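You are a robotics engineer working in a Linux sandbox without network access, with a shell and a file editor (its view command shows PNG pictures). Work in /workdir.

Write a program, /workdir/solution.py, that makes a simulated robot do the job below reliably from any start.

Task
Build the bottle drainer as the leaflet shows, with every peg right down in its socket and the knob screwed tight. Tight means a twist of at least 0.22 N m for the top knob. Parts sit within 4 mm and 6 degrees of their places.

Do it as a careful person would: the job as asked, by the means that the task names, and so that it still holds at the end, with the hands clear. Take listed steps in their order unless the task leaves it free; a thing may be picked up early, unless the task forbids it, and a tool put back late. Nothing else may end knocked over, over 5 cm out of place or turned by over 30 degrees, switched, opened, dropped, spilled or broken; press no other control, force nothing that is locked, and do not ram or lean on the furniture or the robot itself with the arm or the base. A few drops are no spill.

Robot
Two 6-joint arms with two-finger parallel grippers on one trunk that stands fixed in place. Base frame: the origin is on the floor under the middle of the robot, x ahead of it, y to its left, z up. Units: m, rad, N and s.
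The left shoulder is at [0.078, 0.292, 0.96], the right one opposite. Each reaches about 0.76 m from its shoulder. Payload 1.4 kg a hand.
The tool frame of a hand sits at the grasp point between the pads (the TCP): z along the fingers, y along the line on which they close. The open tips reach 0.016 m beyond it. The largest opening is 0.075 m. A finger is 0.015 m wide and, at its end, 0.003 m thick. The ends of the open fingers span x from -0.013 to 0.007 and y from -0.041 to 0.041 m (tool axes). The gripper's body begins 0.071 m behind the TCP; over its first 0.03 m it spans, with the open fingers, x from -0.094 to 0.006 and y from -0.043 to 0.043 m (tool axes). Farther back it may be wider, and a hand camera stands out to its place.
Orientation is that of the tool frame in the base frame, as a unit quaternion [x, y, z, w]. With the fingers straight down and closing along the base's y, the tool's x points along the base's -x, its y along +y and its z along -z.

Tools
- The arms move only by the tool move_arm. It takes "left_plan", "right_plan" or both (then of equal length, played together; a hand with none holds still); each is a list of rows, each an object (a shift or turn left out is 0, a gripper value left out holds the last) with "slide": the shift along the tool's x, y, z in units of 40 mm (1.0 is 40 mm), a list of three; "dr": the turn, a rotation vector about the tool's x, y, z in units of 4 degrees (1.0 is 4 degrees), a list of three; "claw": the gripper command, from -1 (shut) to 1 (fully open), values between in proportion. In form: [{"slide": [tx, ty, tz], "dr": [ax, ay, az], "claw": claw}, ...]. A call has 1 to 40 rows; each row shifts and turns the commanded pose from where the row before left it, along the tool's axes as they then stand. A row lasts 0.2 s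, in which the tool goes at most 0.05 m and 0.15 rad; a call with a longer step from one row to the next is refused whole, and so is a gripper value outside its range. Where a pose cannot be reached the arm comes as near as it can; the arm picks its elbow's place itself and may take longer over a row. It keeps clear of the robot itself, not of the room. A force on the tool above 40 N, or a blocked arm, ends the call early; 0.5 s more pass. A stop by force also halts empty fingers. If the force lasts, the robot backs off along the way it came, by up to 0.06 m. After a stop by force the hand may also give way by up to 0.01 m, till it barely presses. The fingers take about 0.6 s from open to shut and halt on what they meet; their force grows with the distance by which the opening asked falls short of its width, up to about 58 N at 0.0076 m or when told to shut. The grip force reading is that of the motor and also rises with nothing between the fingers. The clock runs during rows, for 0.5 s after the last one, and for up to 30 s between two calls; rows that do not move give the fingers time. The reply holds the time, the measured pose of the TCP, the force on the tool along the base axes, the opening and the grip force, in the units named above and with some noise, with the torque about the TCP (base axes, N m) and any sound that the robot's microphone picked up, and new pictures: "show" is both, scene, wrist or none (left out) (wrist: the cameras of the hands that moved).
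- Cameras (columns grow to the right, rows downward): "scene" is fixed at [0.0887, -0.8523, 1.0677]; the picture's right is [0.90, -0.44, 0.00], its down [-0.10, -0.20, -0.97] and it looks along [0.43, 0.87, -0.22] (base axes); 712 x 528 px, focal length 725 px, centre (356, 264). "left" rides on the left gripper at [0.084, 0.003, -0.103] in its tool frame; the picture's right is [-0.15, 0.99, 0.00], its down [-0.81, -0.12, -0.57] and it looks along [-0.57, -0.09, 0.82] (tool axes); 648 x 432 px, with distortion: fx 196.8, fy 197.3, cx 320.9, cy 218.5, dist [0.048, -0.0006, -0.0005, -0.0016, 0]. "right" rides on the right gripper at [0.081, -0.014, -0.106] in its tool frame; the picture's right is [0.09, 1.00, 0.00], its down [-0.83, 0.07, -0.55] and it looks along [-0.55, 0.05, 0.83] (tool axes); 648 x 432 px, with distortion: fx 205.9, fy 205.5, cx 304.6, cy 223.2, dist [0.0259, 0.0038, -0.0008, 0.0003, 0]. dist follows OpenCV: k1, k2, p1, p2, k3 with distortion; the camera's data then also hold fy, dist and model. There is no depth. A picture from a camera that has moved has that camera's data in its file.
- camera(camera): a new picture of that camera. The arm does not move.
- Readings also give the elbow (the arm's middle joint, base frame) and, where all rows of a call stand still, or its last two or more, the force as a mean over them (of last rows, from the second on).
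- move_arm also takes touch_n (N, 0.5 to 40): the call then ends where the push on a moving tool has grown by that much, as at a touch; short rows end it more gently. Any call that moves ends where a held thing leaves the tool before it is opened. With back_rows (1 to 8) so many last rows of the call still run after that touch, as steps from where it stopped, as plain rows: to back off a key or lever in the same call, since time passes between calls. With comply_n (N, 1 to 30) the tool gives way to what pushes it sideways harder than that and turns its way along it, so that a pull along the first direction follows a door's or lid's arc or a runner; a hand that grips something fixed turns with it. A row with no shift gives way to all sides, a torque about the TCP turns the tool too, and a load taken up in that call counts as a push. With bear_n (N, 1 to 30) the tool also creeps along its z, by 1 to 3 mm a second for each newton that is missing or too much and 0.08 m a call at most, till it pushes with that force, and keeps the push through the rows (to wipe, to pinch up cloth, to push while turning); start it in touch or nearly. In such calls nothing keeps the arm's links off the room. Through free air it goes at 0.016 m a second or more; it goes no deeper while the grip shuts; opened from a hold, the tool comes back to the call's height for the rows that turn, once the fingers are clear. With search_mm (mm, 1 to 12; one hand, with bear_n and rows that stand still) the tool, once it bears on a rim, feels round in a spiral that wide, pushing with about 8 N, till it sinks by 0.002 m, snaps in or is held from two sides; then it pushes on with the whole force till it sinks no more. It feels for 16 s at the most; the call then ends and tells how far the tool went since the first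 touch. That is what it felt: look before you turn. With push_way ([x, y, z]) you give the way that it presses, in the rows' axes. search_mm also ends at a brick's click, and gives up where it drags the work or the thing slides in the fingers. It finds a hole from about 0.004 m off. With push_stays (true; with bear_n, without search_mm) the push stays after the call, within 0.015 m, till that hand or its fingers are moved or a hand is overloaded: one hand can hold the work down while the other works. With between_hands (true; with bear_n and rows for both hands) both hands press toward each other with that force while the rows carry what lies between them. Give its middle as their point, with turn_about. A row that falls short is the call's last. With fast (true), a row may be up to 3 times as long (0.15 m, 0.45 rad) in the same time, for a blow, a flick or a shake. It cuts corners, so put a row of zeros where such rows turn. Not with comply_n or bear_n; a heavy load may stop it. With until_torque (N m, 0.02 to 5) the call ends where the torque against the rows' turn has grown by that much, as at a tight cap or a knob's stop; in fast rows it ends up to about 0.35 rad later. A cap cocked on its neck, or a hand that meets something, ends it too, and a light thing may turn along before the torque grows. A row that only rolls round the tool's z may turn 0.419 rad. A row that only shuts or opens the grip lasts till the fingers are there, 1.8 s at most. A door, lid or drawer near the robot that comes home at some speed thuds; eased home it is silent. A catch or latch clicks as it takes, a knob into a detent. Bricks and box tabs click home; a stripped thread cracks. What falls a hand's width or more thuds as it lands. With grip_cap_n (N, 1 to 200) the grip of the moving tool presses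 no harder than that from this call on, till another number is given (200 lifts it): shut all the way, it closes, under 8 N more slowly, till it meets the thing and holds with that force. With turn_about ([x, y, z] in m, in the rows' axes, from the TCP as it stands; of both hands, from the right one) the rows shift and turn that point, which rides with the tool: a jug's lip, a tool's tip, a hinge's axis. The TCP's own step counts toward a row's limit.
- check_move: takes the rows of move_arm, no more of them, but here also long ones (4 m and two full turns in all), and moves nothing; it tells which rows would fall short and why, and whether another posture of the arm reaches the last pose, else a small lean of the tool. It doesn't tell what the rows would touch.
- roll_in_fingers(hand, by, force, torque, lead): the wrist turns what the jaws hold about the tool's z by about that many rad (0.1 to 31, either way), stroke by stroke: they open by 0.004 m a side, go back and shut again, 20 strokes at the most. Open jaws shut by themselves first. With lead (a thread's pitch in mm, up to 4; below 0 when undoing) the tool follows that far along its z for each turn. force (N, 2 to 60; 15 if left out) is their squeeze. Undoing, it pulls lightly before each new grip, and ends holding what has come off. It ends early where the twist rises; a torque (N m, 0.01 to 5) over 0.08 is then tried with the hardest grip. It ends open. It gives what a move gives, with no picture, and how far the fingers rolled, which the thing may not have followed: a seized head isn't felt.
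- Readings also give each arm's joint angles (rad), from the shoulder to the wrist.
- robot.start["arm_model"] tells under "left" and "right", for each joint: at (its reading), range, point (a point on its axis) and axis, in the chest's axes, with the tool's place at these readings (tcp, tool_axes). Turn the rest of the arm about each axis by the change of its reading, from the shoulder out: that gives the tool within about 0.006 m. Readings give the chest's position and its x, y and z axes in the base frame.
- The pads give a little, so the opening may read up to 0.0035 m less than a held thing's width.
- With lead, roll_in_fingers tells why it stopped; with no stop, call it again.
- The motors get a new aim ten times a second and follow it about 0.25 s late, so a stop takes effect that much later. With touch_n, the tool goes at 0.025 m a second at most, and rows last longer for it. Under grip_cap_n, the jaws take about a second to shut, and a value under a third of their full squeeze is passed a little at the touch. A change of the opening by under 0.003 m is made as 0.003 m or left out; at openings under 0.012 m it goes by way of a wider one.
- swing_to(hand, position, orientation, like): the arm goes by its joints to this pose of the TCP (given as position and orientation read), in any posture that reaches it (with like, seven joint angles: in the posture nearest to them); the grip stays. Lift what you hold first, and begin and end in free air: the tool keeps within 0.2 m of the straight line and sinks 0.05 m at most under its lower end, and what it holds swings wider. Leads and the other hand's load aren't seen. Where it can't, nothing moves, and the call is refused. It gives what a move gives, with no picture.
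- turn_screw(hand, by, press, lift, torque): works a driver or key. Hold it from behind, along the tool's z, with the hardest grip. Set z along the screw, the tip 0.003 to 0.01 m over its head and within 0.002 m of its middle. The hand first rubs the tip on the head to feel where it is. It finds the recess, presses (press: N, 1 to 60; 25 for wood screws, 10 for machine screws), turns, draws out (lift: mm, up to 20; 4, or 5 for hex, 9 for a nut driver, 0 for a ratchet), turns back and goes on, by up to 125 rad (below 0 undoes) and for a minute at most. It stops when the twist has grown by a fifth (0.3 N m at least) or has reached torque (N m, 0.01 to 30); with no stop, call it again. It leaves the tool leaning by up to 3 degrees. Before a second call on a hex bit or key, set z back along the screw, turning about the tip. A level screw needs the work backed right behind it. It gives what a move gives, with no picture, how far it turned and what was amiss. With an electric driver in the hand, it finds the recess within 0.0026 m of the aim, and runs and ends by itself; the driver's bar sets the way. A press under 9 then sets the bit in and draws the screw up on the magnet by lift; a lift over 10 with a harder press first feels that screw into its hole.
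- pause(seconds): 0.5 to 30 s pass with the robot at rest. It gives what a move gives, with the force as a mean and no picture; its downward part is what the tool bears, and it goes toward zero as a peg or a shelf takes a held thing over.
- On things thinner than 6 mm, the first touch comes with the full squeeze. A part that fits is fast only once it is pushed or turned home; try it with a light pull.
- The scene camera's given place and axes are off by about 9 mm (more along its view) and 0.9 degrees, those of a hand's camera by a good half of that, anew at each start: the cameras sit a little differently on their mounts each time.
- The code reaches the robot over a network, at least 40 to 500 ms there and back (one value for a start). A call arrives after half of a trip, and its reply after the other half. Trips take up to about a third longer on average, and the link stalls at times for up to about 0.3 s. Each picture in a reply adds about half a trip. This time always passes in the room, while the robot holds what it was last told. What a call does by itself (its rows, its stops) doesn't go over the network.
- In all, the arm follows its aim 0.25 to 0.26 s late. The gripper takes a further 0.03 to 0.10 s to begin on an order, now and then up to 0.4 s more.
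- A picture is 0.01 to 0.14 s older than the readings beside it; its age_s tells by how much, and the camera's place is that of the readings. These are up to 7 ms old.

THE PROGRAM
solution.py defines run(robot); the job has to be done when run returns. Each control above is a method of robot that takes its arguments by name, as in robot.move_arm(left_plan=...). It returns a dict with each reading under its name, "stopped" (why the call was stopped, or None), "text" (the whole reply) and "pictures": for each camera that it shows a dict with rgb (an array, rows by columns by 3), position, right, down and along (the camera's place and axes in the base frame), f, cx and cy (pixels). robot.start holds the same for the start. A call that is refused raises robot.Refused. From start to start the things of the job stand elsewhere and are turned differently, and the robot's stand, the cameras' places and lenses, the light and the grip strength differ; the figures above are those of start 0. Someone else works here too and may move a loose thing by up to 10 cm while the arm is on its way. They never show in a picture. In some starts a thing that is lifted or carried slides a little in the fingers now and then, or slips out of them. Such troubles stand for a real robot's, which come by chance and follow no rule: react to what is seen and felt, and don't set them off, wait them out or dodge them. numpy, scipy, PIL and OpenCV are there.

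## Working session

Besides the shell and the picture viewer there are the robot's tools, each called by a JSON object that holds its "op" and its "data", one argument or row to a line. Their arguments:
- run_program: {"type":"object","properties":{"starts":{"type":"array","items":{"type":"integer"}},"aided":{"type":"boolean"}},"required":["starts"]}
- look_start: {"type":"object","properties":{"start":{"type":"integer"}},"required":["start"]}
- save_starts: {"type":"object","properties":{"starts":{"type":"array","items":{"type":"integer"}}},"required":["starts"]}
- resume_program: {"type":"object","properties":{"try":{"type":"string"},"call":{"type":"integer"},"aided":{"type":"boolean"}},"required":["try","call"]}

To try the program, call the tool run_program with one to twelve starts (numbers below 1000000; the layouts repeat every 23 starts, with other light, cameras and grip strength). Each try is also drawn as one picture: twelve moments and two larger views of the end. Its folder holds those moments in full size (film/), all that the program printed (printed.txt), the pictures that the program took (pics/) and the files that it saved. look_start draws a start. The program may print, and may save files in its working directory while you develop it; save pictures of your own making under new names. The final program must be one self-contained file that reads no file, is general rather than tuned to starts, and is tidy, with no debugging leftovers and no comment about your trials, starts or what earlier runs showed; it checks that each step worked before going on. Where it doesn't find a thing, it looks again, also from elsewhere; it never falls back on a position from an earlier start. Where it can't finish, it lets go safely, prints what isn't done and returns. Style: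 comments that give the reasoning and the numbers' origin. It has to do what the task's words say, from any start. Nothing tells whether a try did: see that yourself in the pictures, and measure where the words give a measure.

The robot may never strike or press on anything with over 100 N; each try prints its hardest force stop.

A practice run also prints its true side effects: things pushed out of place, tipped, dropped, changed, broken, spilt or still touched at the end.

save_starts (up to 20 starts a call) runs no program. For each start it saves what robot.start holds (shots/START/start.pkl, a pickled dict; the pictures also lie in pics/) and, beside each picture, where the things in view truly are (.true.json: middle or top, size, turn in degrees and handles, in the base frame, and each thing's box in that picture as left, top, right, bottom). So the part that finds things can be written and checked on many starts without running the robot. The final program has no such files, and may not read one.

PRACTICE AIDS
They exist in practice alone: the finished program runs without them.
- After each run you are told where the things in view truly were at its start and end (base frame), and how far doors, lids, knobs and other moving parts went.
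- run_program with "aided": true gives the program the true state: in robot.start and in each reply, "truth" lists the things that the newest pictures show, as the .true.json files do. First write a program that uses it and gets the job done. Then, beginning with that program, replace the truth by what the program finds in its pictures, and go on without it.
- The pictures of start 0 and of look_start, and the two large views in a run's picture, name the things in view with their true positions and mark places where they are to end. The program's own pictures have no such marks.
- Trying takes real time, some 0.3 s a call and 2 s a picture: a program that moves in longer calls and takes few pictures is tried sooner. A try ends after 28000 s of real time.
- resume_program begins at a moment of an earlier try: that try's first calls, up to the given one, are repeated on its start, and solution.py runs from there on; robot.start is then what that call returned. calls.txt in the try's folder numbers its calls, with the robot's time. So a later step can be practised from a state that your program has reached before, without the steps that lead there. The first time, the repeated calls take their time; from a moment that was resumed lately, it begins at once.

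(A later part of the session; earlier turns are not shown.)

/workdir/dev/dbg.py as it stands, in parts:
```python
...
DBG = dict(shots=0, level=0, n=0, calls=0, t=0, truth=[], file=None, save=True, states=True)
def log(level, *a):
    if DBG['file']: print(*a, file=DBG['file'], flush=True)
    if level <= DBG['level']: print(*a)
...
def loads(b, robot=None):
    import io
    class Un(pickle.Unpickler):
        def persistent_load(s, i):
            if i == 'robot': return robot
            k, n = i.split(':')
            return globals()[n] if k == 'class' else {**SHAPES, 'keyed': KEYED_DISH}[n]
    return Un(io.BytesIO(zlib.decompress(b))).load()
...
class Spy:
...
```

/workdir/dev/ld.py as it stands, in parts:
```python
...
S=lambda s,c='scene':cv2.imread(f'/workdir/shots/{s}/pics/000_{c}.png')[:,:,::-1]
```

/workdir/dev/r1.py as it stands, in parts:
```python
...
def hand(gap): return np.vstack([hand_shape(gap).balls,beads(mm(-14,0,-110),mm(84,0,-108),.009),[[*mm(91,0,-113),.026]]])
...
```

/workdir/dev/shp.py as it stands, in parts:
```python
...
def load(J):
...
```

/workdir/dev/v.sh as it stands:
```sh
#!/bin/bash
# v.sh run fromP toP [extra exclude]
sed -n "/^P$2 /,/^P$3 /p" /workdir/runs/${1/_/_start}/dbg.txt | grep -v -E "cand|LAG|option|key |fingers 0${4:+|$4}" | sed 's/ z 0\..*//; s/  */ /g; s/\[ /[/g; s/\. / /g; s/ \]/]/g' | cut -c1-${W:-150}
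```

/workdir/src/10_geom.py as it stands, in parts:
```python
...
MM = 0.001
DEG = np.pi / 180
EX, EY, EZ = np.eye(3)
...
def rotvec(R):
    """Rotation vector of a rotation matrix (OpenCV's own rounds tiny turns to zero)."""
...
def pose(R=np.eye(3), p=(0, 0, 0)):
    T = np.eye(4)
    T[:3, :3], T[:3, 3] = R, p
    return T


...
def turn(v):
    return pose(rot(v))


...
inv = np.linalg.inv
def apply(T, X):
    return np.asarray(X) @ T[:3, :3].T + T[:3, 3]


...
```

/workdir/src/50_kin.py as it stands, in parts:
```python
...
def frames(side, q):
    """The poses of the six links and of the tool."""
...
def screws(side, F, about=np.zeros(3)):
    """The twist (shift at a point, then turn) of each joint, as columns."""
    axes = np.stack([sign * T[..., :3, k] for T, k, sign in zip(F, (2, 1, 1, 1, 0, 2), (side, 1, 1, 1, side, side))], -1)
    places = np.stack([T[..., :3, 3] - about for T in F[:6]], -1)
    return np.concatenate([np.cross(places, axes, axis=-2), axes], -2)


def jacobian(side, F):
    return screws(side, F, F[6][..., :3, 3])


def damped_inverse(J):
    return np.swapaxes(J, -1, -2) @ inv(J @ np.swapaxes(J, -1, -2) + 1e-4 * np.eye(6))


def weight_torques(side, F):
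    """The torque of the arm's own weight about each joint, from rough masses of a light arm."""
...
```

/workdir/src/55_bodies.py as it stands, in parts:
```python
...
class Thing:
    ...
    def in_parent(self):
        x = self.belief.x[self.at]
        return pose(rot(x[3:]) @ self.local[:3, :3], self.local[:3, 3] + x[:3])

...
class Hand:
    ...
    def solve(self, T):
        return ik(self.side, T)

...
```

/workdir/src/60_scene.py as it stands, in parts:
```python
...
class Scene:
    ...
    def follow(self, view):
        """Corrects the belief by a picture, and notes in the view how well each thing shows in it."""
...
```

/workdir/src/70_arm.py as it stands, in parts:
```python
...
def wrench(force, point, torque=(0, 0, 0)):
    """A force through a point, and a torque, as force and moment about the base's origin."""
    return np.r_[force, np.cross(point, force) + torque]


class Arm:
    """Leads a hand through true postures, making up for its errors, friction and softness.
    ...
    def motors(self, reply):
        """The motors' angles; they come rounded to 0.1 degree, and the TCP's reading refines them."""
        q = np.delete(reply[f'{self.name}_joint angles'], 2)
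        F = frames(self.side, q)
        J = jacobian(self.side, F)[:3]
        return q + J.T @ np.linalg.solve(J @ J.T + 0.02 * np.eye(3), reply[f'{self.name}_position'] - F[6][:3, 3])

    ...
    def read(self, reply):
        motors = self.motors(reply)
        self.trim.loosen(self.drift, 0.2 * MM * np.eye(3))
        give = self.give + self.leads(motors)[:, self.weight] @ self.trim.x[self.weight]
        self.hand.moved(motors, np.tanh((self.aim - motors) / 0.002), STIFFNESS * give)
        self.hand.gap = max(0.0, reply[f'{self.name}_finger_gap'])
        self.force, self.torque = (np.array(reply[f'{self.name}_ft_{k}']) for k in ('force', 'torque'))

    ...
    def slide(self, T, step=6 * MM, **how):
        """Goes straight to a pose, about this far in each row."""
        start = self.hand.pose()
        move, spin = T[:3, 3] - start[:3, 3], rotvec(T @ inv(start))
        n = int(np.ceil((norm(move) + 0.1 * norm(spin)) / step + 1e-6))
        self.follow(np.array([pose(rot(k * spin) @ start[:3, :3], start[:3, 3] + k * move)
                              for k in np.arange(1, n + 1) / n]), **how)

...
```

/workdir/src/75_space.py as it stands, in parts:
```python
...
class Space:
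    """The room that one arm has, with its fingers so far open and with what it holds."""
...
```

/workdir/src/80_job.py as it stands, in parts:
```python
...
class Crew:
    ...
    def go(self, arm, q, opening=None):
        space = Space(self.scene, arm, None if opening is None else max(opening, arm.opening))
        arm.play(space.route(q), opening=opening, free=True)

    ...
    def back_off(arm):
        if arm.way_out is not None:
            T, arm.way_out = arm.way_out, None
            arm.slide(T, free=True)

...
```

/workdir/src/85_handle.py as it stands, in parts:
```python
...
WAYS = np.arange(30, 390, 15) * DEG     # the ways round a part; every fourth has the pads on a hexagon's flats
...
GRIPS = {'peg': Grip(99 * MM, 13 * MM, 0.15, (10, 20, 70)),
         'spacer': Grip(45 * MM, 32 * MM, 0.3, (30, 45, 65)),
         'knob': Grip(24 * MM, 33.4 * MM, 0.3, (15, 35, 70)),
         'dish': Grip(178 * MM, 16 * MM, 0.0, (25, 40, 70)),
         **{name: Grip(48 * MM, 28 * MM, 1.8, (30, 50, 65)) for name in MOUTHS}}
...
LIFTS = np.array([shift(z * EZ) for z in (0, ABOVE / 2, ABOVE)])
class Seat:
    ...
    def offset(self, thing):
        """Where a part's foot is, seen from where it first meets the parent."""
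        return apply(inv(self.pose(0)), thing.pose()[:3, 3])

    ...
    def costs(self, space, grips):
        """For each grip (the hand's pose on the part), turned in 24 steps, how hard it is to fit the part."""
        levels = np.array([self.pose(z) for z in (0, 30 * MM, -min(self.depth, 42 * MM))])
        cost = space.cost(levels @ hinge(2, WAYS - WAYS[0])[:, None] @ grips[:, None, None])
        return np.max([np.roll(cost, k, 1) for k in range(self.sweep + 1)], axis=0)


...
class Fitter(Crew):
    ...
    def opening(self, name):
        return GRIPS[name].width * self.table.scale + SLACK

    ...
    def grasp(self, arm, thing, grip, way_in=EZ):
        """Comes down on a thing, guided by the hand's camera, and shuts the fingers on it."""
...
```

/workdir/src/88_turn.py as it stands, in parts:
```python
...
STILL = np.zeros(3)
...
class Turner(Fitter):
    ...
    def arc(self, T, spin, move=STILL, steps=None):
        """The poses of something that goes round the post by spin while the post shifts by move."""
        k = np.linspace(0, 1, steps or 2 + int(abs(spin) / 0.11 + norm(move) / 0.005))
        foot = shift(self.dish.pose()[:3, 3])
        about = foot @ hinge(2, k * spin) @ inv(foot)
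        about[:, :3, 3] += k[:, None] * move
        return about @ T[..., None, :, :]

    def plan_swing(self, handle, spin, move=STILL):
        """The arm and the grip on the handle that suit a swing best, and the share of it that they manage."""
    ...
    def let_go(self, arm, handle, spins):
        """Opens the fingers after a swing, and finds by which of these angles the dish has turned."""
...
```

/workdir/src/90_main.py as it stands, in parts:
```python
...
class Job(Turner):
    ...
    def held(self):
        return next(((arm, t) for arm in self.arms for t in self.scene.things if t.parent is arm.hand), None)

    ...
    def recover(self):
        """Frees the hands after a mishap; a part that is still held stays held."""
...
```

```bash
cd /workdir && cat dev/build.py; head -30 dev/x6.py; ls runs/021_start6/*.bin runs/021_start10/*.bin | xargs -n1 basename | tr '\n' ' '
```

```text
# build.py final | build.py dev [experiment.py] [state.bin]
import sys,glob,re,base64
src=''.join(open(f).read().rstrip('\n')+'\n\n\n' for f in sorted(glob.glob('/workdir/src/[0-9]*.py'))).rstrip('\n')+'\n'
if sys.argv[1]=='final':
    src=''.join(l for l in src.splitlines(True) if not re.match(r'\s*(log|trace|keep|compare)\(',l) and not l.rstrip().endswith('# dev'))
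else:
    src+='\n\n'+open('/workdir/dev/dbg.py').read()
    if len(sys.argv)>3: src+='\nSTATE=base64.b64decode(%r)\n'%base64.b64encode(open(sys.argv[3],'rb').read())
    if len(sys.argv)>2: src+='\n\n'+open(sys.argv[2]).read()
compile(src,'solution.py','exec')
open('/workdir/solution.py','w').write(src)
print(len(src.splitlines()),'lines')
def felt(a):
    return ((a.aim-a.hand.motors)*1e3).round().astype(int)
def run(robot):
    c=loads(STATE,Spy(robot));S=c.scene;K=S.knob;seat=c.stack[K];arm=c.arms[1]
    try:
        h0=np.arctan2(*arm.hand.pose()[1::-1,2])
        at=lambda th:shift(K.pose()[:3,3]+GRIPS['knob'].height*S.table.scale*EZ)@slant(h0+th*DEG,35*DEG)
        for n,(f,tq) in enumerate([(-5,.4),(-5,.4),(-9,.2),(-13,0),(10,1.2),(22,1.8)]):
            arm.slide(at(0));arm.jaws(0);out=[];log(1,'press',f)
            for k in range(4):
                arm.play(arm.hand.solve(np.array([at(-30*k-t) for t in (5,10,15,20,25,30)])),wrenches=seat.push(f)-[0,0,0,0,0,tq])
                log(1,'  turn',k,arm.hand.gap,((arm.hand.pose()-at(-30*k-30))[:3,3]*1e3).round(1),(rotvec(arm.hand.pose()@inv(at(-30*k-30)))/DEG).round(1),arm.force,arm.torque,felt(arm))
            arm.jaws(0);arm.jaws(c.opening('knob'))
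            S.dish.loosen(spread(6,0,0,8));c.look(arm)
            arm.play(arm.hand.solve(np.array([at(t) for t in np.arange(-115,1,5)])),free=True)
            c.look(arm)
            log(1,'knob z',(K.in_parent()[2,3]*1e3).round(1),(S.dish.pose()[:2,3]*1e3).round(1),[(t['centre'],t['yaw']) for t in DBG['truth'] if 'dish' in t['name'] or 'knob' in t['name']])
    except Exception: log(0,traceback.format_exc()[-700:])
s_000_c0.bin s_004_c4.bin s_026_c26.bin s_029_c29.bin s_077_c77.bin s_111_c111.bin s_135_c135.bin s_154_c154.bin s_178_c178.bin s_199_c199.bin s_257_c257.bin s_274_c274.bin s_346_c346.bin s_000_c0.bin s_004_c4.bin s_026_c26.bin s_028_c28.bin s_055_c55.bin s_084_c84.bin s_098_c98.bin s_117_c117.bin s_135_c135.bin s_154_c154.bin s_176_c176.bin s_226_c226.bin 
```

```bash
cd /workdir && cat > dev/x7.py <<'E'
def run(robot):
    c=loads(STATE,Spy(robot));S=c.scene
    try:
        c.recover();arm,thing=c.held();R=[]
        space=Space(S,arm,c.opening('peg'),[thing])
        seats=sorted(c.sockets[S.green],key=lambda s:s.costs(space,inv(thing.in_parent())[None]).min())[:3]
        for si,seat in enumerate(seats):
            cost=seat.costs(space,inv(thing.in_parent())[None])[0];way=WAYS[cost.argmin()]-WAYS[0]
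            if np.isinf(cost.min()): break
            at=lambda l:seat.pose((l+20)*MM)@turn(way*EZ)@inv(thing.in_parent())
            c.go(arm,arm.hand.solve(at(20)));log(1,'seat',arm.hand.motors,((arm.hand.solve(at(0))-arm.hand.solve(at(10)))*1e3).round())
            for rep in range(6):
                out=[]
                for l in (20,14,10,7,4,1,-2,-5,-8) if rep<4 else (20,10,None,None,-8,None,None):
                    if l is None: arm.read(arm.robot.move_arm(**{arm.name+'_plan':[{'slide':[0,0,0]}]*5}))
                    else: arm.slide(at(l),3*MM);l0=l
                    e=seat.offset(thing)*1e3-[0,0,l0+20];R.append((si,rep,l,arm.aim.copy(),arm.hand.motors.copy(),e))
                    log(1,rep,l,e.round(1),((arm.aim-arm.hand.motors)*1e3).round().astype(int),((R[-1][4]-R[max(0,len(R)-2)][4])*1e3).round().astype(int))
            arm.slide(at(20))
        pickle.dump(R,open('r.pkl','wb'))
    except Exception: log(0,traceback.format_exc()[-700:])
E
python dev/build.py dev dev/x7.py runs/021_start6/s_084_c84.bin
```

```text
2213 lines
```

{"op": "resume_program", "data": {
  "try": "021_start6",
  "call": 84,
  "aided": true
}}

```text
start 6: the program ran to its end; ended at 513 s after 157 calls; force stops 0; side effects: bt peg5 is still touched; picture: runs/022_start6/film.png
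truly, at the start (base frame, m): drip dish middle [0.501, -0.002, 0.827], turned -105.0 degrees; green hub middle [0.644, 0.202, 0.753], turned 130.0 degrees; red hub middle [0.729, -0.055, 0.753], turned -105.0 degrees; drainer peg middle [0.485, 0.291, 0.788], turned -56.0 degrees; drainer peg middle [0.534, 0.282, 0.788], turned 149.0 degrees; drainer peg middle [0.477, 0.247, 0.788], turned -60.0 degrees; drainer peg middle [0.526, 0.238, 0.788], turned -161.0 degrees; drainer peg middle [0.469, 0.202, 0.788], turned 90.0 degrees; drainer peg middle [0.518, 0.193, 0.788], turned 33.0 degrees; drainer peg middle [0.393, -0.199, 0.788], turned -133.0 degrees; drainer peg middle [0.443, -0.202, 0.788], turned -86.0 degrees; drainer peg middle [0.391, -0.244, 0.788], turned -96.0 degrees; drainer peg middle [0.441, -0.247, 0.788], turned -107.0 degrees; drainer peg middle [0.389, -0.289, 0.788], turned -7.0 degrees; drainer peg middle [0.439, -0.292, 0.788], turned 137.0 degrees; wooden spacer middle [0.398, 0.219, 0.753], turned 15.0 degrees
truly, at the end (base frame, m): drip dish middle [0.501, 0.019, 0.827], turned -105.0 degrees; green hub middle [0.501, 0.019, 0.783], turned 74.0 degrees; red hub middle [0.729, -0.055, 0.753], turned -105.0 degrees; drainer peg middle [0.485, 0.291, 0.788], turned -57.0 degrees; drainer peg middle [0.534, 0.282, 0.788], turned 148.0 degrees; drainer peg middle [0.476, 0.247, 0.788], turned -61.0 degrees; drainer peg middle [0.525, 0.237, 0.788], turned -162.0 degrees; drainer peg middle [0.526, 0.115, 0.866], turned 105.0 degrees; drainer peg middle [0.517, 0.193, 0.788], turned 33.0 degrees; drainer peg middle [0.393, -0.199, 0.788], turned -133.0 degrees; drainer peg middle [0.443, -0.202, 0.788], turned -86.0 degrees; drainer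 peg middle [0.391, -0.244, 0.788], turned -96.0 degrees; drainer peg middle [0.441, -0.247, 0.788], turned -107.0 degrees; drainer peg middle [0.389, -0.289, 0.788], turned -7.0 degrees; drainer peg middle [0.439, -0.292, 0.788], turned 137.0 degrees; wooden spacer middle [0.398, 0.219, 0.753], turned 15.0 degrees
```

```bash
cd /workdir && grep -v LAG runs/022_start6/dbg.txt | sed 's/  */ /g; s/\[ /[/g' | awk '/seat/{n=0;print;next}{n++} n<=18||(n>36&&n<=43)' 
```

```text
seat [0.389 0.008 2.482 -0.394 1.316 0.068] [8. 44. -6. -39. 6. 4.]
0 20 [3.3 -0.2 0.1] [-1 22 -19 -1 -9 -9] [0 0 0 0 0 0]
0 14 [1.9 2.2 0.2] [7 22 -16 -23 4 -6] [10 26 -5 -23 -2 0]
0 10 [3. 0.1 -0.4] [10 19 -18 -18 12 2] [0 21 0 -21 5 2]
0 7 [3. -0.1 0.2] [10 22 -17 -24 11 9] [3 11 -3 -7 4 0]
0 4 [2.3 0.2 -0.5] [8 18 -9 -30 9 5] [4 17 -9 -6 4 7]
0 1 [-0.6 -0.7 0.2] [7 20 -3 -18 5 -5] [4 12 1 -25 5 -2]
0 -2 [-0.4 1.8 0.5] [3 23 -11 -21 -4 -4] [6 10 -1 -8 -3 -2]
0 -5 [2. 1.8 0. ] [-2 22 -16 -23 4 5] [-5 14 0 -9 2 6]
0 -8 [3.8 -0.1 -0.6] [1 20 -19 -19 5 -2] [3 16 1 -16 7 0]
1 20 [0.9 1.4 -0.3] [-4 -3 7 -9 -9 -9] [-21 -126 6 122 -21 -11]
1 14 [3.4 0.8 -1.5] [2 15 0 -19 -1 -8] [6 32 5 -35 3 2]
1 10 [2.3 0.9 -0.2] [7 20 -14 -24 8 -2] [3 13 -4 -11 0 -4]
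1 7 [2.2 1.1 -0.1] [4 22 -16 -23 5 11] [7 11 0 -13 9 4]
1 4 [3.5 1.2 -0.2] [0 21 -17 -24 -2 10] [-5 15 0 -12 -7 2]
1 1 [3.1 0.6 0.7] [5 26 -16 -30 4 9] [8 9 -3 -6 12 3]
1 -2 [4.5 1.6 -0.6] [4 21 -16 -29 -7 8] [2 18 -2 -13 -3 2]
1 -5 [2.3 0.8 0.2] [5 22 -13 -29 -6 7] [1 12 -6 -11 0 0]
1 -8 [1.3 2.8 -0.4] [2 21 -17 -19 3 7] [7 15 1 -21 3 2]
4 20 [3.8 1.7 -0.7] [-3 -2 -2 -4 -7 -6] [-30 -127 15 117 -19 -15]
4 10 [3.3 1.3 -0.2] [7 21 -14 -29 10 7] [11 45 -7 -37 7 7]
4 None [3.3 1.3 -0.2] [7 21 -14 -29 10 7] [0 0 0 0 0 0]
4 None [3.3 1.3 -0.2] [7 21 -14 -29 10 7] [0 0 0 0 0 0]
4 -8 [3.5 1.1 -0.5] [5 21 -13 -30 5 8] [16 81 -13 -69 17 7]
4 None [3.5 1.1 -0.5] [5 21 -13 -30 5 8] [0 0 0 0 0 0]
4 None [3.5 1.1 -0.5] [5 21 -13 -30 5 8] [0 0 0 0 0 0]
seat [0.981 0.305 2. 0.08 2.107 -0.108] [-14. 23. 7. -36. -10. -12.]
0 20 [0.4 0.5 0. ] [-2 1 -13 -18 -5 -10] [562 163 -465 569 777 -194]
0 14 [0.8 -1. 0.4] [-8 26 -5 -14 -11 -13] [-8 8 14 -26 -3 -5]
0 10 [1.6 -0.8 -1.5] [-6 19 -17 -14 -7 -8] [-7 16 0 -15 -7 -9]
0 7 [1.4 -0.1 -0.5] [-7 21 -16 -17 -6 -9] [-4 5 0 -8 -4 -3]
0 4 [0.6 1.1 -0.3] [-8 19 -6 -14 -8 -13] [-3 8 0 -14 0 0]
0 1 [0.5 0.2 -0.7] [-7 20 -1 -13 -8 -5] [-5 6 5 -12 -4 -11]
0 -2 [1.6 -0.9 -0.7] [-7 20 0 -21 -7 -7] [-4 7 0 -3 -3 2]
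0 -5 [3.1 -2.5 -1.5] [-7 22 -7 -16 -8 -14] [-4 5 10 -16 -2 0]
0 -8 [3.3 -1.8 -1.8] [-7 20 -19 -18 -6 -11] [-4 10 -2 -9 -5 -7]
1 20 [0.4 0.8 0.5] [2 -9 -6 -6 8 1] [44 -64 -35 110 30 37]
1 14 [1.1 -1.2 -0.8] [-8 19 2 -20 -13 -15] [-12 14 14 -29 -2 -7]
1 10 [2.8 -2.4 -0.4] [-11 21 -1 -23 -15 -17] [-3 7 7 -11 -2 -2]
1 7 [1.6 -1.6 -1.3] [-7 19 -10 -20 -11 -12] [-8 9 0 -14 -7 -9]
1 4 [0.1 1.8 -0.1] [-9 18 -3 -10 -13 -14] [-2 8 0 -21 -1 -2]
1 1 [1.1 -0. -1.8] [-7 17 -4 -6 -9 -5] [-6 8 8 -14 -6 -12]
1 -2 [2.5 -0.9 -1.7] [-9 13 -9 -13 -11 -7] [-2 11 -7 6 -1 2]
1 -5 [-0.4 0.3 -0.2] [-6 -1 2 -15 -8 -7] [-7 -1 6 -19 -6 -7]
1 -8 [2.6 2.1 -2.1] [-6 15 -1 -6 -1 -8] [-4 14 5 -20 -10 -2]
4 20 [2.4 -0.9 -1.8] [2 -12 -15 2 8 5] [43 -59 -19 101 24 35]
4 10 [3.1 -2.3 -0.1] [-13 22 -4 -20 -17 -17] [-13 18 14 -36 -1 -5]
4 None [3.1 -2.3 -0.1] [-13 22 -4 -20 -17 -17] [0 0 0 0 0 0]
4 None [3.1 -2.3 -0.1] [-13 22 -4 -20 -17 -17] [0 0 0 0 0 0]
4 -8 [2.2 -2. -2.2] [-7 16 0 -18 -13 -13] [-30 48 8 -67 -21 -26]
4 None [2.2 -2. -2.2] [-7 16 0 -18 -13 -13] [0 0 0 0 0 0]
4 None [2.2 -2. -2.2] [-7 16 0 -18 -13 -13] [0 0 0 0 0 0]
seat [0.136 0.72 1.27 0.734 1.045 0.393] [12. 3. 29. -38. 5. 13.]
0 20 [0.2 0.2 -2.1] [-6 -14 -15 -10 -12 5] [-806 346 -755 759 -1038 546]
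0 14 [1.5 0.3 -1.7] [7 -13 -5 -6 -4 5] [8 -1 26 -30 -1 7]
0 10 [1.7 2. -1.5] [7 -10 -10 -7 7 9] [5 -3 17 -14 3 0]
0 7 [0.2 -0.4 0.2] [5 16 -17 -8 7 12] [5 2 1 -11 2 2]
0 4 [2.1 0.7 -2.6] [6 20 -9 -2 6 8] [3 4 16 -17 3 8]
0 1 [-0. 0.6 -0.4] [4 6 -13 -10 5 10] [5 -1 -1 0 2 2]
0 -2 [0.1 1.1 -1.6] [3 16 -5 -9 2 5] [5 0 14 -16 4 9]
0 -5 [1.4 0.9 -2.4] [4 24 -14 0 -8 3] [2 1 16 -21 -2 3]
0 -8 [0.5 2.3 -1.9] [4 23 -21 4 -5 3] [4 4 -1 3 1 4]
1 20 [2.6 2.6 -1.9] [-3 -14 -19 3 -12 -2] [-40 -7 -84 110 -11 -44]
1 14 [0.4 1. -0.9] [5 -11 -3 -11 -4 10] [13 -3 20 -30 0 11]
1 10 [3.7 2.7 -4. ] [7 5 -22 3 3 8] [3 1 31 -30 6 7]
1 7 [2.5 3.9 -2.3] [7 21 -27 6 0 11] [4 2 -2 5 0 1]
1 4 [2.6 2.1 -2. ] [7 17 -14 -18 0 13] [3 8 -4 -7 0 2]
1 1 [0.9 2.6 -3.6] [4 -15 -5 -12 5 6] [6 -2 16 -18 0 11]
1 -2 [1.1 2.3 -2.1] [6 -13 -5 -12 9 9] [2 -1 8 -10 0 0]
1 -5 [0.3 2.8 -2.3] [5 -11 -8 -11 10 13] [5 -1 10 -12 1 1]
1 -8 [0. 0.7 -0.8] [5 5 -13 -7 8 7] [3 1 7 -15 4 9]
4 20 [2.7 2.3 -2.5] [-3 -10 -25 10 -14 -7] [-35 -7 -77 107 -7 -34]
4 10 [0.9 1.2 -1. ] [7 -2 -11 -5 -5 5] [16 -2 33 -44 0 16]
4 None [0.9 1.2 -1. ] [7 -2 -11 -5 -5 5] [0 0 0 0 0 0]
4 None [0.9 1.2 -1. ] [7 -2 -11 -5 -5 5] [0 0 0 0 0 0]
4 -8 [1.3 1.9 -1.8] [8 24 -10 -6 12 9] [21 11 49 -67 5 19]
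4 None [1.3 1.9 -1.8] [8 24 -10 -6 12 9] [0 0 0 0 0 0]
4 None [1.3 1.9 -1.8] [8 24 -10 -6 12 9] [0 0 0 0 0 0]
```

```bash
cd /workdir/dev && cat > t4.py <<'E'
from lib import *
from scipy.optimize import minimize
R=pickle.load(open('/workdir/runs/022_start6/r.pkl','rb'));side=-1;S=[]
for a,b in zip(R,R[1:]):
    if b[2] is None: continue
    q=b[4];F=frames(side,q);J=jacobian(side,F);d=(b[4]-a[4])*1e3
    if a[0]!=b[0]: d*=0
    S.append(dict(q=q,w=np.sign(d)*(abs(d)>1.5),lag=(b[3]-b[4])*1e3,J=J,Ji=damped_inverse(J),tau=weight_torques(side,F),R=F[6][:3,:3],Jt=screws(side,F,apply(F[6],[.04,0,.09]))[:3],e=b[5],n=b[2]==20,s=b[0]))
P0=dict(jit=.4,jitr=1.5,ar=.4,arr=1.,tau=4,dr=.1,drr=.1,sc=[1.,2,2,2,1,1],lf=.5)
def run(p,rep=False):
    nll=0;E=[];k=np.exp(-1/p['tau']);sa=np.r_[[p['ar']]*3,[p['arr']]*3]
    x=np.r_[Arm.FRICTION*1e3,np.zeros(12)];P=np.diag(np.r_[.15*x[:6],2,2,2,3,3,3,sa]**2)
    for s in S:
        x[12:]*=k;P[12:]*=k;P[:,12:]*=k
        P+=np.diag(np.r_[[p['lf']**2*s['n']]*6,[p['dr']**2]*3,[p['drr']**2]*3,sa**2*(1-k*k)])
        b=1+Arm.BEARING*abs(s['tau']);H=np.c_[np.diag(b*s['w']),s['Ji'],s['Ji']]
        Rm=np.diag(np.array(p['sc'])**2+((s['w']==0)*.65*b*Arm.FRICTION*1e3)**2)+s['Ji']@np.diag([p['jit']**2]*3+[p['jitr']**2]*3)@s['Ji'].T
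        r=s['lag']-H@x;C=H@P@H.T+Rm;Ci=inv(C);m=r@Ci@r;nll+=.5*np.linalg.slogdet(C)[1]+8*np.log(1+m/10)
        K=P@H.T@Ci;x+=K@r;P-=K@H@P;E.append([*(s['R'].T@s['Jt']@(r*abs(s['w']))),*s['e'],s['s'],*(x[6:12]+x[12:])])
    E=np.array(E)
    if rep:
        for i in range(3): print(np.sqrt((E[E[:,6]==i,:6]**2).mean(0)).round(2))
        print(x[:6].round(1))
        if rep>1: print(E[::6,7:].T.round(1))
    return nll
def un(v):
    p={};i=0
    for k,a in P0.items():
        n=np.size(a);p[k]=np.exp(v[i:i+n]) if n>1 else np.exp(v[i]);i+=n
    return p
v=np.log(np.hstack(list(P0.values())));print(run(un(v),True))
v=minimize(lambda v:run(un(v)),v,method='L-BFGS-B',options=dict(maxiter=40)).x;print(run(un(v),2),{k:np.round(a,2).tolist() for k,a in un(v).items()})
E
time OMP_NUM_THREADS=1 python t4.py 2>&1 | tail -22
```

```text
[1.81 1.05 0.72 2.59 1.41 0.59]
[1.63 0.93 0.76 1.93 1.17 1.3 ]
[1.43 1.53 1.52 1.76 1.98 2.16]
[4.2 3.8 6.4 7.  8.6 6.3]
1468.8261080245209
[1.72 1.01 0.73 2.59 1.41 0.59]
[1.59 0.88 0.79 1.93 1.17 1.3 ]
[1.41 1.47 1.49 1.76 1.98 2.16]
[4.1 3.5 7.2 7.6 8.1 5.6]
[[  3.    2.5   3.1   3.1   3.4   3.3   3.2   4.1   4.1   3.7   2.8   3.    3.    4.9   2.3   3.5   3.    2.7   3.5   3.7   3.4]
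 [ -0.8  -1.8  -2.3  -1.3  -1.9  -1.7  -2.6  -2.3  -2.5  -1.7  -1.3  -1.3  -0.9  -1.7  -1.9  -0.6  -2.3  -2.3  -1.5  -2.3  -2.2]
 [ -1.4  -0.7   0.7   1.    1.    1.1   1.1   1.5   1.8   2.    2.7   1.8   1.7   1.4   2.1   2.    1.9   2.4   2.4   2.4   2.1]
 [  3.8  -1.5  -4.6  -5.5  -2.9  -6.2  -4.   -4.3  -3.9  -3.9  -3.7  -5.5  -6.8  -6.8  -4.9  -2.4  -5.9  -2.5  -2.3  -4.1  -4.1]
 [ -5.3  -4.9  -7.4 -10.5  -7.5  -7.4 -11.3  -4.6  -7.   -2.9  -3.3  -7.3  -5.2  -4.8  -6.2  -5.1 -10.   -7.7  -8.9  -9.6  -7.9]
 [  5.2  -1.7   1.3  -3.6  -1.1   0.1   0.7  -1.5  -2.2  -3.3  -1.1  -2.1  -1.7  -3.5  -3.3  -1.9   2.2  -1.9  -1.8   0.9  -3.1]]
1442.59730598414 {'jit': 0.02, 'jitr': 0.24, 'ar': 0.53, 'arr': 2.02, 'tau': 0.72, 'dr': 0.07, 'drr': 0.25, 'sc': [0.06, 2.08, 1.45, 1.37, 1.39, 1.82], 'lf': 0.28}
real	0m10.550s
user	0m9.729s
sys	0m0.129s
```

```bash
cd /workdir && cat > dev/x8.py <<'E'
def tr(): return [(t['centre'],t['yaw'],{k:v for k,v in t.items() if 'tilt' in k}) for t in DBG['truth'] if 'dish' in t['name']]
def run(robot):
    c=loads(STATE,Spy(robot));S=c.scene
    try:
        for h,lift,tq,n in ((178,0,.5,6),(178,12,.4,6),(178,17,.3,6),(178,22,.2,6),(168,7,.5,6)):
            GRIPS['dish']=GRIPS['dish']._replace(height=h*MM)
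            arm,grip,share=c.plan_swing(S.dish,-60*DEG)
            c.grasp(arm,S.dish,grip);T0=arm.hand.pose();log(1,'TEST',h,lift,tr())
            P=c.arc(T0,-60*DEG,STILL,2*n+1)
            W=wrench(lift*EZ,T0[:3,3],-tq*EZ)
            arm.follow(np.array([T0]*3),wrenches=np.linspace(0,1,4)[1:,None]*wrench(lift*EZ,T0[:3,3]))
            log(1,'  X lifted',((arm.hand.pose()-T0)[:3,3]*1e3).round(1),arm.force,arm.torque,arm.hand.gap)
            for k in range(n):
                arm.follow(P[2*k+1:2*k+3],wrenches=W)
                log(1,'  X',k,((arm.hand.pose()-T0)[:3,3]*1e3).round(1),(rotvec(arm.hand.pose()@inv(T0))/DEG).round(1),arm.force,arm.torque,arm.hand.gap)
            arm.way_out=LIFTS[-1]@arm.hand.pose()
            arm.follow(np.array([P[-1]]*4),wrenches=np.linspace(1,0,5)[1:,None]*W)
            c.let_go(arm,S.dish,np.linspace(-60*DEG,0,7));log(1,'  X end',tr());c.back_off(arm)
    except Exception: log(0,traceback.format_exc()[-700:])
E
python dev/build.py dev dev/x8.py runs/021_start10/s_199_c199.bin
```

```text
2211 lines
```

{"op": "resume_program", "data": {
  "try": "021_start10",
  "call": 199,
  "aided": true
}}

```text
start 10: the program ran to its end; ended at 604 s after 82 calls; force stops 0; side effects: the hand isn't clear of bt dish; picture: runs/023_start10/film.png
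truly, at the start (base frame, m): drip dish middle [0.463, -0.101, 0.826], turned 106.0 degrees; green hub middle [0.66, 0.106, 0.748], turned 45.0 degrees; red hub middle [0.73, -0.125, 0.748], turned 87.0 degrees; drainer peg middle [0.516, 0.182, 0.785], turned -96.0 degrees; drainer peg middle [0.563, 0.158, 0.785], turned 30.0 degrees; drainer peg middle [0.494, 0.139, 0.785], turned 12.0 degrees; drainer peg middle [0.541, 0.115, 0.785], turned -84.0 degrees; drainer peg middle [0.473, 0.097, 0.785], turned -92.0 degrees; drainer peg middle [0.52, 0.073, 0.785], turned -110.0 degrees; drainer peg middle [0.455, -0.333, 0.785], turned -141.0 degrees; drainer peg middle [0.508, -0.333, 0.785], turned -73.0 degrees; drainer peg middle [0.455, -0.38, 0.785], turned 136.0 degrees; drainer peg middle [0.508, -0.38, 0.785], turned 19.0 degrees; drainer peg middle [0.454, -0.428, 0.785], turned 141.0 degrees; drainer peg middle [0.507, -0.428, 0.785], turned -129.0 degrees; wooden spacer middle [0.587, 0.218, 0.748], turned 131.0 degrees
truly, at the end (base frame, m): drip dish middle [0.456, -0.079, 0.826], turned 38.0 degrees; green hub middle [0.457, -0.079, 0.78], turned -24.0 degrees; red hub middle [0.73, -0.125, 0.748], turned 87.0 degrees; drainer peg middle [0.514, 0.183, 0.785], turned -97.0 degrees; drainer peg middle [0.4, -0.055, 0.812], turned -61.0 degrees; drainer peg middle [0.492, 0.14, 0.785], turned 12.0 degrees; drainer peg middle [0.507, -0.043, 0.812], turned -160.0 degrees; drainer peg middle [0.514, -0.105, 0.811], turned -177.0 degrees; drainer peg middle [0.446, 0.005, 0.75], turned 73.0 degrees; drainer peg middle [0.406, -0.116, 0.812], turned 157.0 degrees; drainer peg middle [0.507, -0.333, 0.785], turned -73.0 degrees; drainer peg middle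 [0.454, -0.38, 0.785], turned 137.0 degrees; drainer peg middle [0.507, -0.38, 0.785], turned 19.0 degrees; drainer peg middle [0.454, -0.428, 0.785], turned 141.0 degrees; drainer peg middle [0.507, -0.428, 0.785], turned -129.0 degrees; wooden spacer middle [0.587, 0.218, 0.748], turned 131.0 degrees
```

```bash
cd /workdir && grep -E "TEST|  X|turned|plan" runs/023_start10/dbg.txt | sed 's/  */ /g; s/\[ /[/g'
```

```text
 swing plan dish -60 [0. 0. 0.] right 0.6 1 40
TEST 178 0 [([0.459, -0.086, 0.826], 102.0, {'tilt': 0})]
 X lifted [0.3 -0.7 -0. ] [0.7 -1. 2. ] [0.12 0.14 0.19] 0.0169
 X 0 [-0.6 -0.9 -0.5] [-0.1 0.2 -9.7] [1.9 -0.1 1.4] [-0.04 -0.03 0.55] 0.018
 X 1 [-1. -3.4 -0.6] [0. 0.5 -19.8] [-0.4 -1.3 2.2] [-0.08 -0.2 0.45] 0.0191
 X 2 [-1.7 -2.3 -0.4] [-0.3 0.7 -30.7] [-1.4 -1.2 1.2] [-0.06 -0.05 0.29] 0.0194
 X 3 [-0.9 -1.6 -0.4] [0. 0.6 -41.6] [1.6 1.9 -0.5] [-0.13 0.06 0.16] 0.0187
 X 4 [-0.3 -0.9 -0.3] [0.4 0.4 -52.1] [-2.7 -0.2 -0.4] [-0.17 -0.12 -0.14] 0.0176
 X 5 [0.7 -0.6 -0.3] [0.3 0.1 -60.2] [-1.5 -3. -0.4] [0.25 -0.03 0.45] 0.0169
 turned 0 [0.458 -0.09 ]
 X end [([0.459, -0.086, 0.826], 102.0, {'tilt': 0})]
 swing plan dish -60 [0. 0. 0.] right 0.3 1 40
TEST 178 12 [([0.459, -0.086, 0.826], 102.0, {'tilt': 0})]
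 X lifted [-1.1 0.9 -1.8] [-1.1 -1.5 -7.1] [-0.1 -0.08 0.1 ] 0.0169
 X 0 [-0.7 -2.2 -1. ] [-0.2 0.1 -9. ] [0.7 0.3 -11.7] [-0.08 -0.16 0.5 ] 0.018
 X 1 [-1. 1. -0.9] [-0. 0.2 -19.4] [4.6 1.3 -10.3] [-0.07 0.12 0.43] 0.0191
 X 2 [0.6 1.1 -1.2] [0.4 0.3 -30. ] [2.8 0.7 -10.4] [-0.04 0.03 0.34] 0.0194
 X 3 [1.4 1.9 -1. ] [0.6 0.4 -41.2] [3.6 2.7 -12. ] [-0.02 0.1 0.04] 0.0187
 X 4 [2.5 2.2 -0.8] [1.3 0.1 -52.3] [0.2 2.4 -14.5] [-0.06 -0.09 -0.1 ] 0.0176
 X 5 [1.8 1.2 -0.6] [0.7 -0.5 -60.1] [-1.2 -1.2 -13.4] [-0.06 -0.04 0.27] 0.0169
 turned 0 [0.458 -0.09 ]
 X end [([0.459, -0.086, 0.826], 102.0, {'tilt': 0})]
 swing plan dish -60 [0. 0. 0.] right 0.3 1 40
TEST 178 17 [([0.459, -0.086, 0.826], 102.0, {'tilt': 0})]
 X lifted [-0.4 -1.1 -2.6] [-3.2 -1. -10.9] [-0.28 -0.21 -0.01] 0.0169
 X 0 [-0.6 1.5 -1.8] [-0.1 0.1 -8.7] [3.2 0.5 -14.5] [-0.06 0.07 0.53] 0.0169
 X 1 [-1.1 1.9 -1.6] [-0.2 0.4 -18. ] [2.9 0.3 -14.3] [-0.03 0.07 0.64] 0.0184
 X 2 [0.2 2.6 -1.6] [0.1 0.2 -28.6] [3.2 0.2 -14. ] [0.03 0.09 0.45] 0.0191
 X 3 [0.7 3.5 -1.4] [0.1 0.1 -39.3] [3.4 2.8 -17.1] [-0.19 -0.15 0.18] 0.0194
 X 4 [-1. 3.6 -1.7] [-0. 0.5 -50. ] [-2.6 -0.3 -12.6] [-0.12 -0.16 0.16] 0.0187
 X 5 [-2.6 4.1 -1.5] [0.5 0.2 -60.7] [-0.8 1. -17.3] [-0.13 0.06 -0.15] 0.0176
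 turned -7 [0.459 -0.087]
 X end [([0.46, -0.083, 0.826], 95.0, {'tilt': 0})]
 swing plan dish -60 [0. 0. 0.] right 0.2 1 40
TEST 178 22 [([0.46, -0.083, 0.826], 95.0, {'tilt': 0})]
 X lifted [-0.2 -1.5 -2.9] [-2.5 -1.8 -17.1] [-0.29 -0.03 0.06] 0.0169
 X 0 [0.5 1.7 -2.5] [-0. 0.4 -8.7] [2.6 0.3 -18.9] [-0.22 0.12 0.37] 0.0169
 X 1 [-0.1 3. -2.2] [0.1 0.4 -18.4] [3.4 0.5 -21.3] [0.08 0.08 0.47] 0.0169
 X 2 [-0.2 4.2 -2.3] [0. 0.4 -28. ] [4.9 1.1 -19.9] [-0.06 0.25 0.51] 0.0169
 X 3 [-1.2 6.8 -2.6] [0. 0.6 -37.8] [-0.1 0.1 -20.8] [0.07 0.04 0.5 ] 0.0169
 X 4 [-3. 5.5 -3. ] [-0.1 0.5 -48. ] [-4.1 -2.7 -23.2] [-0.06 0.09 0.5 ] 0.0169
 X 5 [-5.1 4.9 -2.8] [-0.2 0.8 -58.3] [-6.6 -5.3 -24.5] [0.32 -0.27 0.5 ] 0.0169
 turned -57 [0.456 -0.083]
 X end [([0.456, -0.079, 0.826], 38.0, {'tilt': 0})]
 swing plan dish -60 [0. 0. 0.] right 0.3 1 40
TEST 168 7 [([0.456, -0.079, 0.826], 38.0, {'tilt': 0})]
 X lifted [-0.1 -0.6 -1.7] [-1.6 -1.5 -3.3] [-0.28 -0.23 -0.1 ] 0.0169
 X 0 [-0.6 -2. -1.1] [-0.5 0.1 -9.1] [1.3 0. -4.8] [-0.15 -0.16 0.62] 0.018
 X 1 [0.4 -1. -1. ] [-0.1 -0.1 -19.6] [1.5 0. -3.9] [-0.14 -0.01 0.48] 0.0191
 X 2 [1.3 0.9 -1.1] [0.2 -0.1 -30.1] [2.1 0.5 -6.3] [-0.02 0.12 0.43] 0.0194
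 X 3 [-0.7 1.1 -1.1] [0.1 0.3 -41. ] [-1.5 0.8 -6.5] [-0.18 -0.31 0.09] 0.0187
 X 4 [-2.3 1. -1.1] [0. 0. -51.3] [-2. 0.4 -7.2] [-0.16 -0.17 0.13] 0.018
 X 5 [-2. 1.6 -1. ] [-0.1 -0. -60.2] [-3.5 -2.7 -8.2] [0.21 -0.35 0.41] 0.0169
 turned 0 [0.455 -0.084]
 X end [([0.456, -0.079, 0.826], 38.0, {'tilt': 0})]
```

```bash
cd /workdir && W=160 dev/v.sh 021_8 55 57 "second|\^|File|raise|~~" | head -24; echo; W=160 dev/v.sh 021_6 80 83 "\^|File|raise|~~" | head -14; echo;  W=160 dev/v.sh 021_18 94 103 "second|\^|File|raise|~~|step|finish|run_path|^$"; grep -E "way knob" runs/021_start10/dbg.txt | uniq -c; grep -E "way knob" runs/021_start1/dbg.txt | uniq -c
```

```text
P55 c139 t302 right release<fill<persist [0.5 0.1 -0.3] dis 0.65/638 gre 0.59/345 red 0.52/77 kno 0.77/28 rac 0.69/209 peg 0.11/78
 proud 0.0 False
 vs truth dis [-1.5 -0 1.8] -1.6; gre [-2.6 -0.1 2.6] -0.5; red [-0.1 -0.7 2.2] -0.4; peg [160.8 55.6 228.7]; spa [-1.4 0.8 2.4]
 >> move_arm 140 ['heard: thud, thud']
done fit peg 1 in the green hub 305.2
 way knob 1.9 1.9
 way red hub 0.8 0.8
 way spacer 0.7 0.7
 costs [np.float64(2.7), np.float64(1.0), np.float64(0.5), np.float64(0.3), np.float64(0.5)] ('right', 20)
TROUBLE fit peg 2 in the green hub there is no clear way for the arm P 55 c 140 .solve(hand_at(ABOVE)), self.opening(thing.name))
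 arm.play(space.route(q), opening=opening, free=True)
<run_path>.Trouble: there is no clear way for the arm

 way knob 1.9 1.9
 way red hub 0.8 0.8
 way spacer 0.7 0.7
 costs [np.float64(2.7), np.float64(1.0), np.float64(0.5), np.float64(0.3), np.float64(0.5)] ('right', 20)
TROUBLE fit peg 2 in the green hub there is no clear way for the arm P 55 c 140 .solve(hand_at(ABOVE)), self.opening(thing.name))
 arm.play(space.route(q), opening=opening, free=True)
<run_path>.Trouble: there is no clear way for the arm

 way knob 1.9 1.9
 way red hub 0.8 0.8
 way spacer 0.7 0.7

P80 c220 t574 left confirm<close_in<grasp [0.2 -0.7 0.1] kno 0.89/7 rac 0.82/434
 at grasp [4.8 -1.9 0.2]
P81 c223 t578 left confirm<close_in<grasp [-0.3 0.3 0] kno 0.82/10 rac 0.83/441
 at grasp [0.5 1.2 0.6]
 shut 0.0115 0.0131
 second try 1 True 82 81
P82 c226 t584 left watch<take<fetch [0.4 -0.1 0] kno 0.64/32 rac 0.81/357 peg 0.80/102
 in hand [89.4 1 43.3] [-0.875 -0.01 -0.484] x [-1.5 1 9.8 -3 -155 9.6] gap 0.0115
TROUBLE fit peg 6 in the green hub the peg can't be fitted as it sits in the fingers P 82 c 226 py", line 2086, in persist
 step()
 finish(arm, thing, seat, self.enter(arm, thing, seat))
<run_path>.Trouble: the peg can't be fitted as it sits in the fingers

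TROUBLE fit peg 6 in the green hub the peg can't be fitted as it sits in the fingers P 82 c 226 py", line 2086, in persist

P94 c258 t575 left confirm<close_in<grasp [-0 -0 0.1] dis 0.59/430 gre 0.57/285 red 0.63/60 spa 0.79/22 kno 0.54/67 rac 0.81/132 peg 0.78/66 peg 0.61/56 peg 0.6
 at grasp [-2.4 1.2 -0.1]
 >> move_arm 259 ['stops so far: 1, the hardest at 61 N']
 shut 0.0331 0.0322
 >> move_arm 260 ['stops so far: 1, the hardest at 61 N']
P95 c261 t579 left watch<take<fetch [0.1 0 0] dis 0.59/513 gre 0.60/290 red 0.54/116 spa 0.87/21 kno 0.57/51 rac 0.77/191 peg 0.72/66 peg 0.82/55 peg 0.81/24
 in hand [18.2 -0 25.2] [-0.699 0.002 -0.716] x [-1.3 -0 0.2 9.7 -21 7.5] gap 0.0331
 >> move_arm 262 ['stops so far: 1, the hardest at 61 N']
P96 c263 t587 left watch<enter<fill [0.2 1 0.5] dis 0.63/678 gre 0.65/187 red 0.61/421 spa 0.79/17 kno 0.59/51 rac 0.75/144 peg 0.86/37 peg 0.79/21 peg 0.57/69
 in hand [17.9 -0 25.2] [-0.692 0.004 -0.722] x [-1.6 -0 0.2 28.6 -30.6 23.8] gap 0.0331
 at 30 [1.4 2.7 34.3]
 >> move_arm 264 ['stops so far: 1, the hardest at 61 N']
P97 c265 t590 left watch<enter<fill [0.1 0.4 0.1] dis 0.63/799 gre 0.62/297 red 0.61/409 spa 0.83/29 kno 0.59/50 rac 0.72/174 peg 0.80/67 peg 0.72/20 peg 0.63/7
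 in hand [17.9 -0.1 25.2] [-0.689 0.005 -0.725] x [-1.6 -0.1 0.2 39.1 -34.4 32.6] gap 0.0331
 at 10 [1.4 0.7 13.3]
 >> move_arm 266 ['stops so far: 1, the hardest at 61 N']
 >> move_arm 267 ['stops so far: 1, the hardest at 61 N']
 on stud [-1.2 3.9 1] [-1.5 0.2 3.4]
 >> move_arm 268 ['stops so far: 1, the hardest at 61 N']
 swung [-1.8 1.2 2.1] [-0.03 -0.08 0.03] 0.0331
 >> move_arm 269 ['stops so far: 1, the hardest at 61 N']
 pulled 11.7 [3.6 -2.5 -0.3]
TROUBLE fit the knob the knob has not caught the thread P 97 c 269 )]
 >> move_arm 270 ['stops so far: 1, the hardest at 61 N']
 >> move_arm 271 ['stops so far: 1, the hardest at 61 N']
P98 c272 t604 left watch<enter<fill [0.2 0.1 0.5] dis 0.64/704 gre 0.68/217 red 0.61/413 spa 0.65/20 kno 0.60/50 rac 0.73/271 peg 0.89/13 peg 0.83/47 peg 0.66/6
 in hand [17.9 -0.1 25.2] [-0.687 0.006 -0.727] x [-1.6 -0.1 0.2 45.5 -37.3 37.9] gap 0.0331
 at 30 [1.3 -2 32.1]
 >> move_arm 273 ['stops so far: 1, the hardest at 61 N']
P99 c274 t607 left watch<enter<fill [0.5 -1.4 -0.5] dis 0.61/853 gre 0.64/367 red 0.57/404 spa 0.75/30 kno 0.56/50 rac 0.73/278 peg 0.88/48 peg 0.82/53 peg 0.63
 in hand [17.9 -0.1 25.1] [-0.686 0.006 -0.728] x [-1.6 -0.1 0.1 46.7 -38.8 38.7] gap 0.0331
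 at 10 [1.1 -0.7 13.9]
 >> move_arm 275 ['stops so far: 1, the hardest at 61 N']
 >> move_arm 276 ['stops so far: 1, the hardest at 61 N']
 on stud [-0.5 1.1 1.3] [0.6 -0.5 4]
 >> move_arm 277 ['stops so far: 1, the hardest at 61 N']
 swung [-3.6 -0.5 0.5] [-0.06 -0.07 0.06] 0.0331
 >> move_arm 278 ['stops so far: 1, the hardest at 61 N']
 pulled 11.7 [-4.6 1.5 -1.8]
TROUBLE fit the knob the knob has not caught the thread P 99 c 278 )]
 >> move_arm 279 ['stops so far: 1, the hardest at 61 N']
 >> move_arm 280 ['stops so far: 1, the hardest at 61 N']
P100 c281 t621 left watch<enter<fill [0.3 0.4 0.4] dis 0.64/706 gre 0.70/219 red 0.60/413 spa 0.66/20 kno 0.59/50 rac 0.74/265 peg 0.89/15 peg 0.83/48 peg 0.69/
 in hand [17.8 -0.1 25.2] [-0.683 0.008 -0.73] x [-1.7 -0.1 0.1 57.4 -42.3 47.9] gap 0.0331
 at 30 [1.1 0.8 33.4]
 >> move_arm 282 ['stops so far: 1, the hardest at 61 N']
P101 c283 t624 left watch<enter<fill [-0.1 -0 0.1] dis 0.64/870 gre 0.67/386 red 0.59/403 spa 0.75/29 kno 0.55/50 rac 0.73/273 peg 0.84/53 peg 0.82/51 peg 0.62/
 in hand [17.9 -0.1 25.1] [-0.685 0.008 -0.729] x [-1.6 -0.1 0.1 58.4 -40.6 49] gap 0.0331
 at 10 [0.3 -0.3 12.8]
 >> move_arm 284 ['stops so far: 1, the hardest at 61 N']
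 >> move_arm 285 ['stops so far: 1, the hardest at 61 N']
 on stud [0.1 -0.2 -0.4] [0.2 0.1 2.4]
 >> move_arm 286 ['stops so far: 1, the hardest at 61 N']
 swung [-5.6 3.5 1.3] [-0.12 -0.23 0.07] 0.0331
 >> move_arm 287 ['stops so far: 1, the hardest at 61 N']
 pulled -0.4 [-4.2 0.9 -2.7]
 >> move_arm 288 ['stops so far: 1, the hardest at 61 N']
P102 c289 t634 left release<fill<<lambda> [-0.2 -0.3 0.2] dis 0.60/926 gre 0.63/398 red 0.54/386 spa 0.80/29 kno 0.47/62 peg 0.77/34 peg 0.72/76 peg 0.78/68 peg
 proud 5.6 True
 vs truth dis [2 2.6 -0.2] 0.9; gre [2 1.7 0.6] 0.2; red [2.7 1.8 0.5] -0.1; peg [4.1 2.4 -0.1]; peg [1.8 1.8 0.4]; peg [2.5 2.8 0.6]; peg [2.2 2.3 0.5]; peg [2
 >> move_arm 290 ['stops so far: 1, the hardest at 61 N']
done fit the knob 637.1
 swing plan knob -120 [0 0 0.] right 1.8 1 45
 >> move_arm 291 ['stops so far: 1, the hardest at 61 N']
 >> move_arm 292 ['stops so far: 1, the hardest at 61 N']
P103 c293 t652 right confirm<grasp<tighten [-0.2 -0.4 0.3] dis 0.68/685 gre 0.77/175 red 0.65/395 spa 0.64/13 kno 0.51/62 peg 0.87/40 peg 0.86/51 peg 0.89/15
     10    way knob inf inf
      1    way knob inf 0.9
      1    way knob 4.5 1.0
      1    way knob 3.9 0.9
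      1    way knob 4.3 0.9
      1    way knob 2.2 0.9
      1    way knob 3.0 1.3
      1    way knob 2.1 0.9
      2    way knob 1.9 0.9
```

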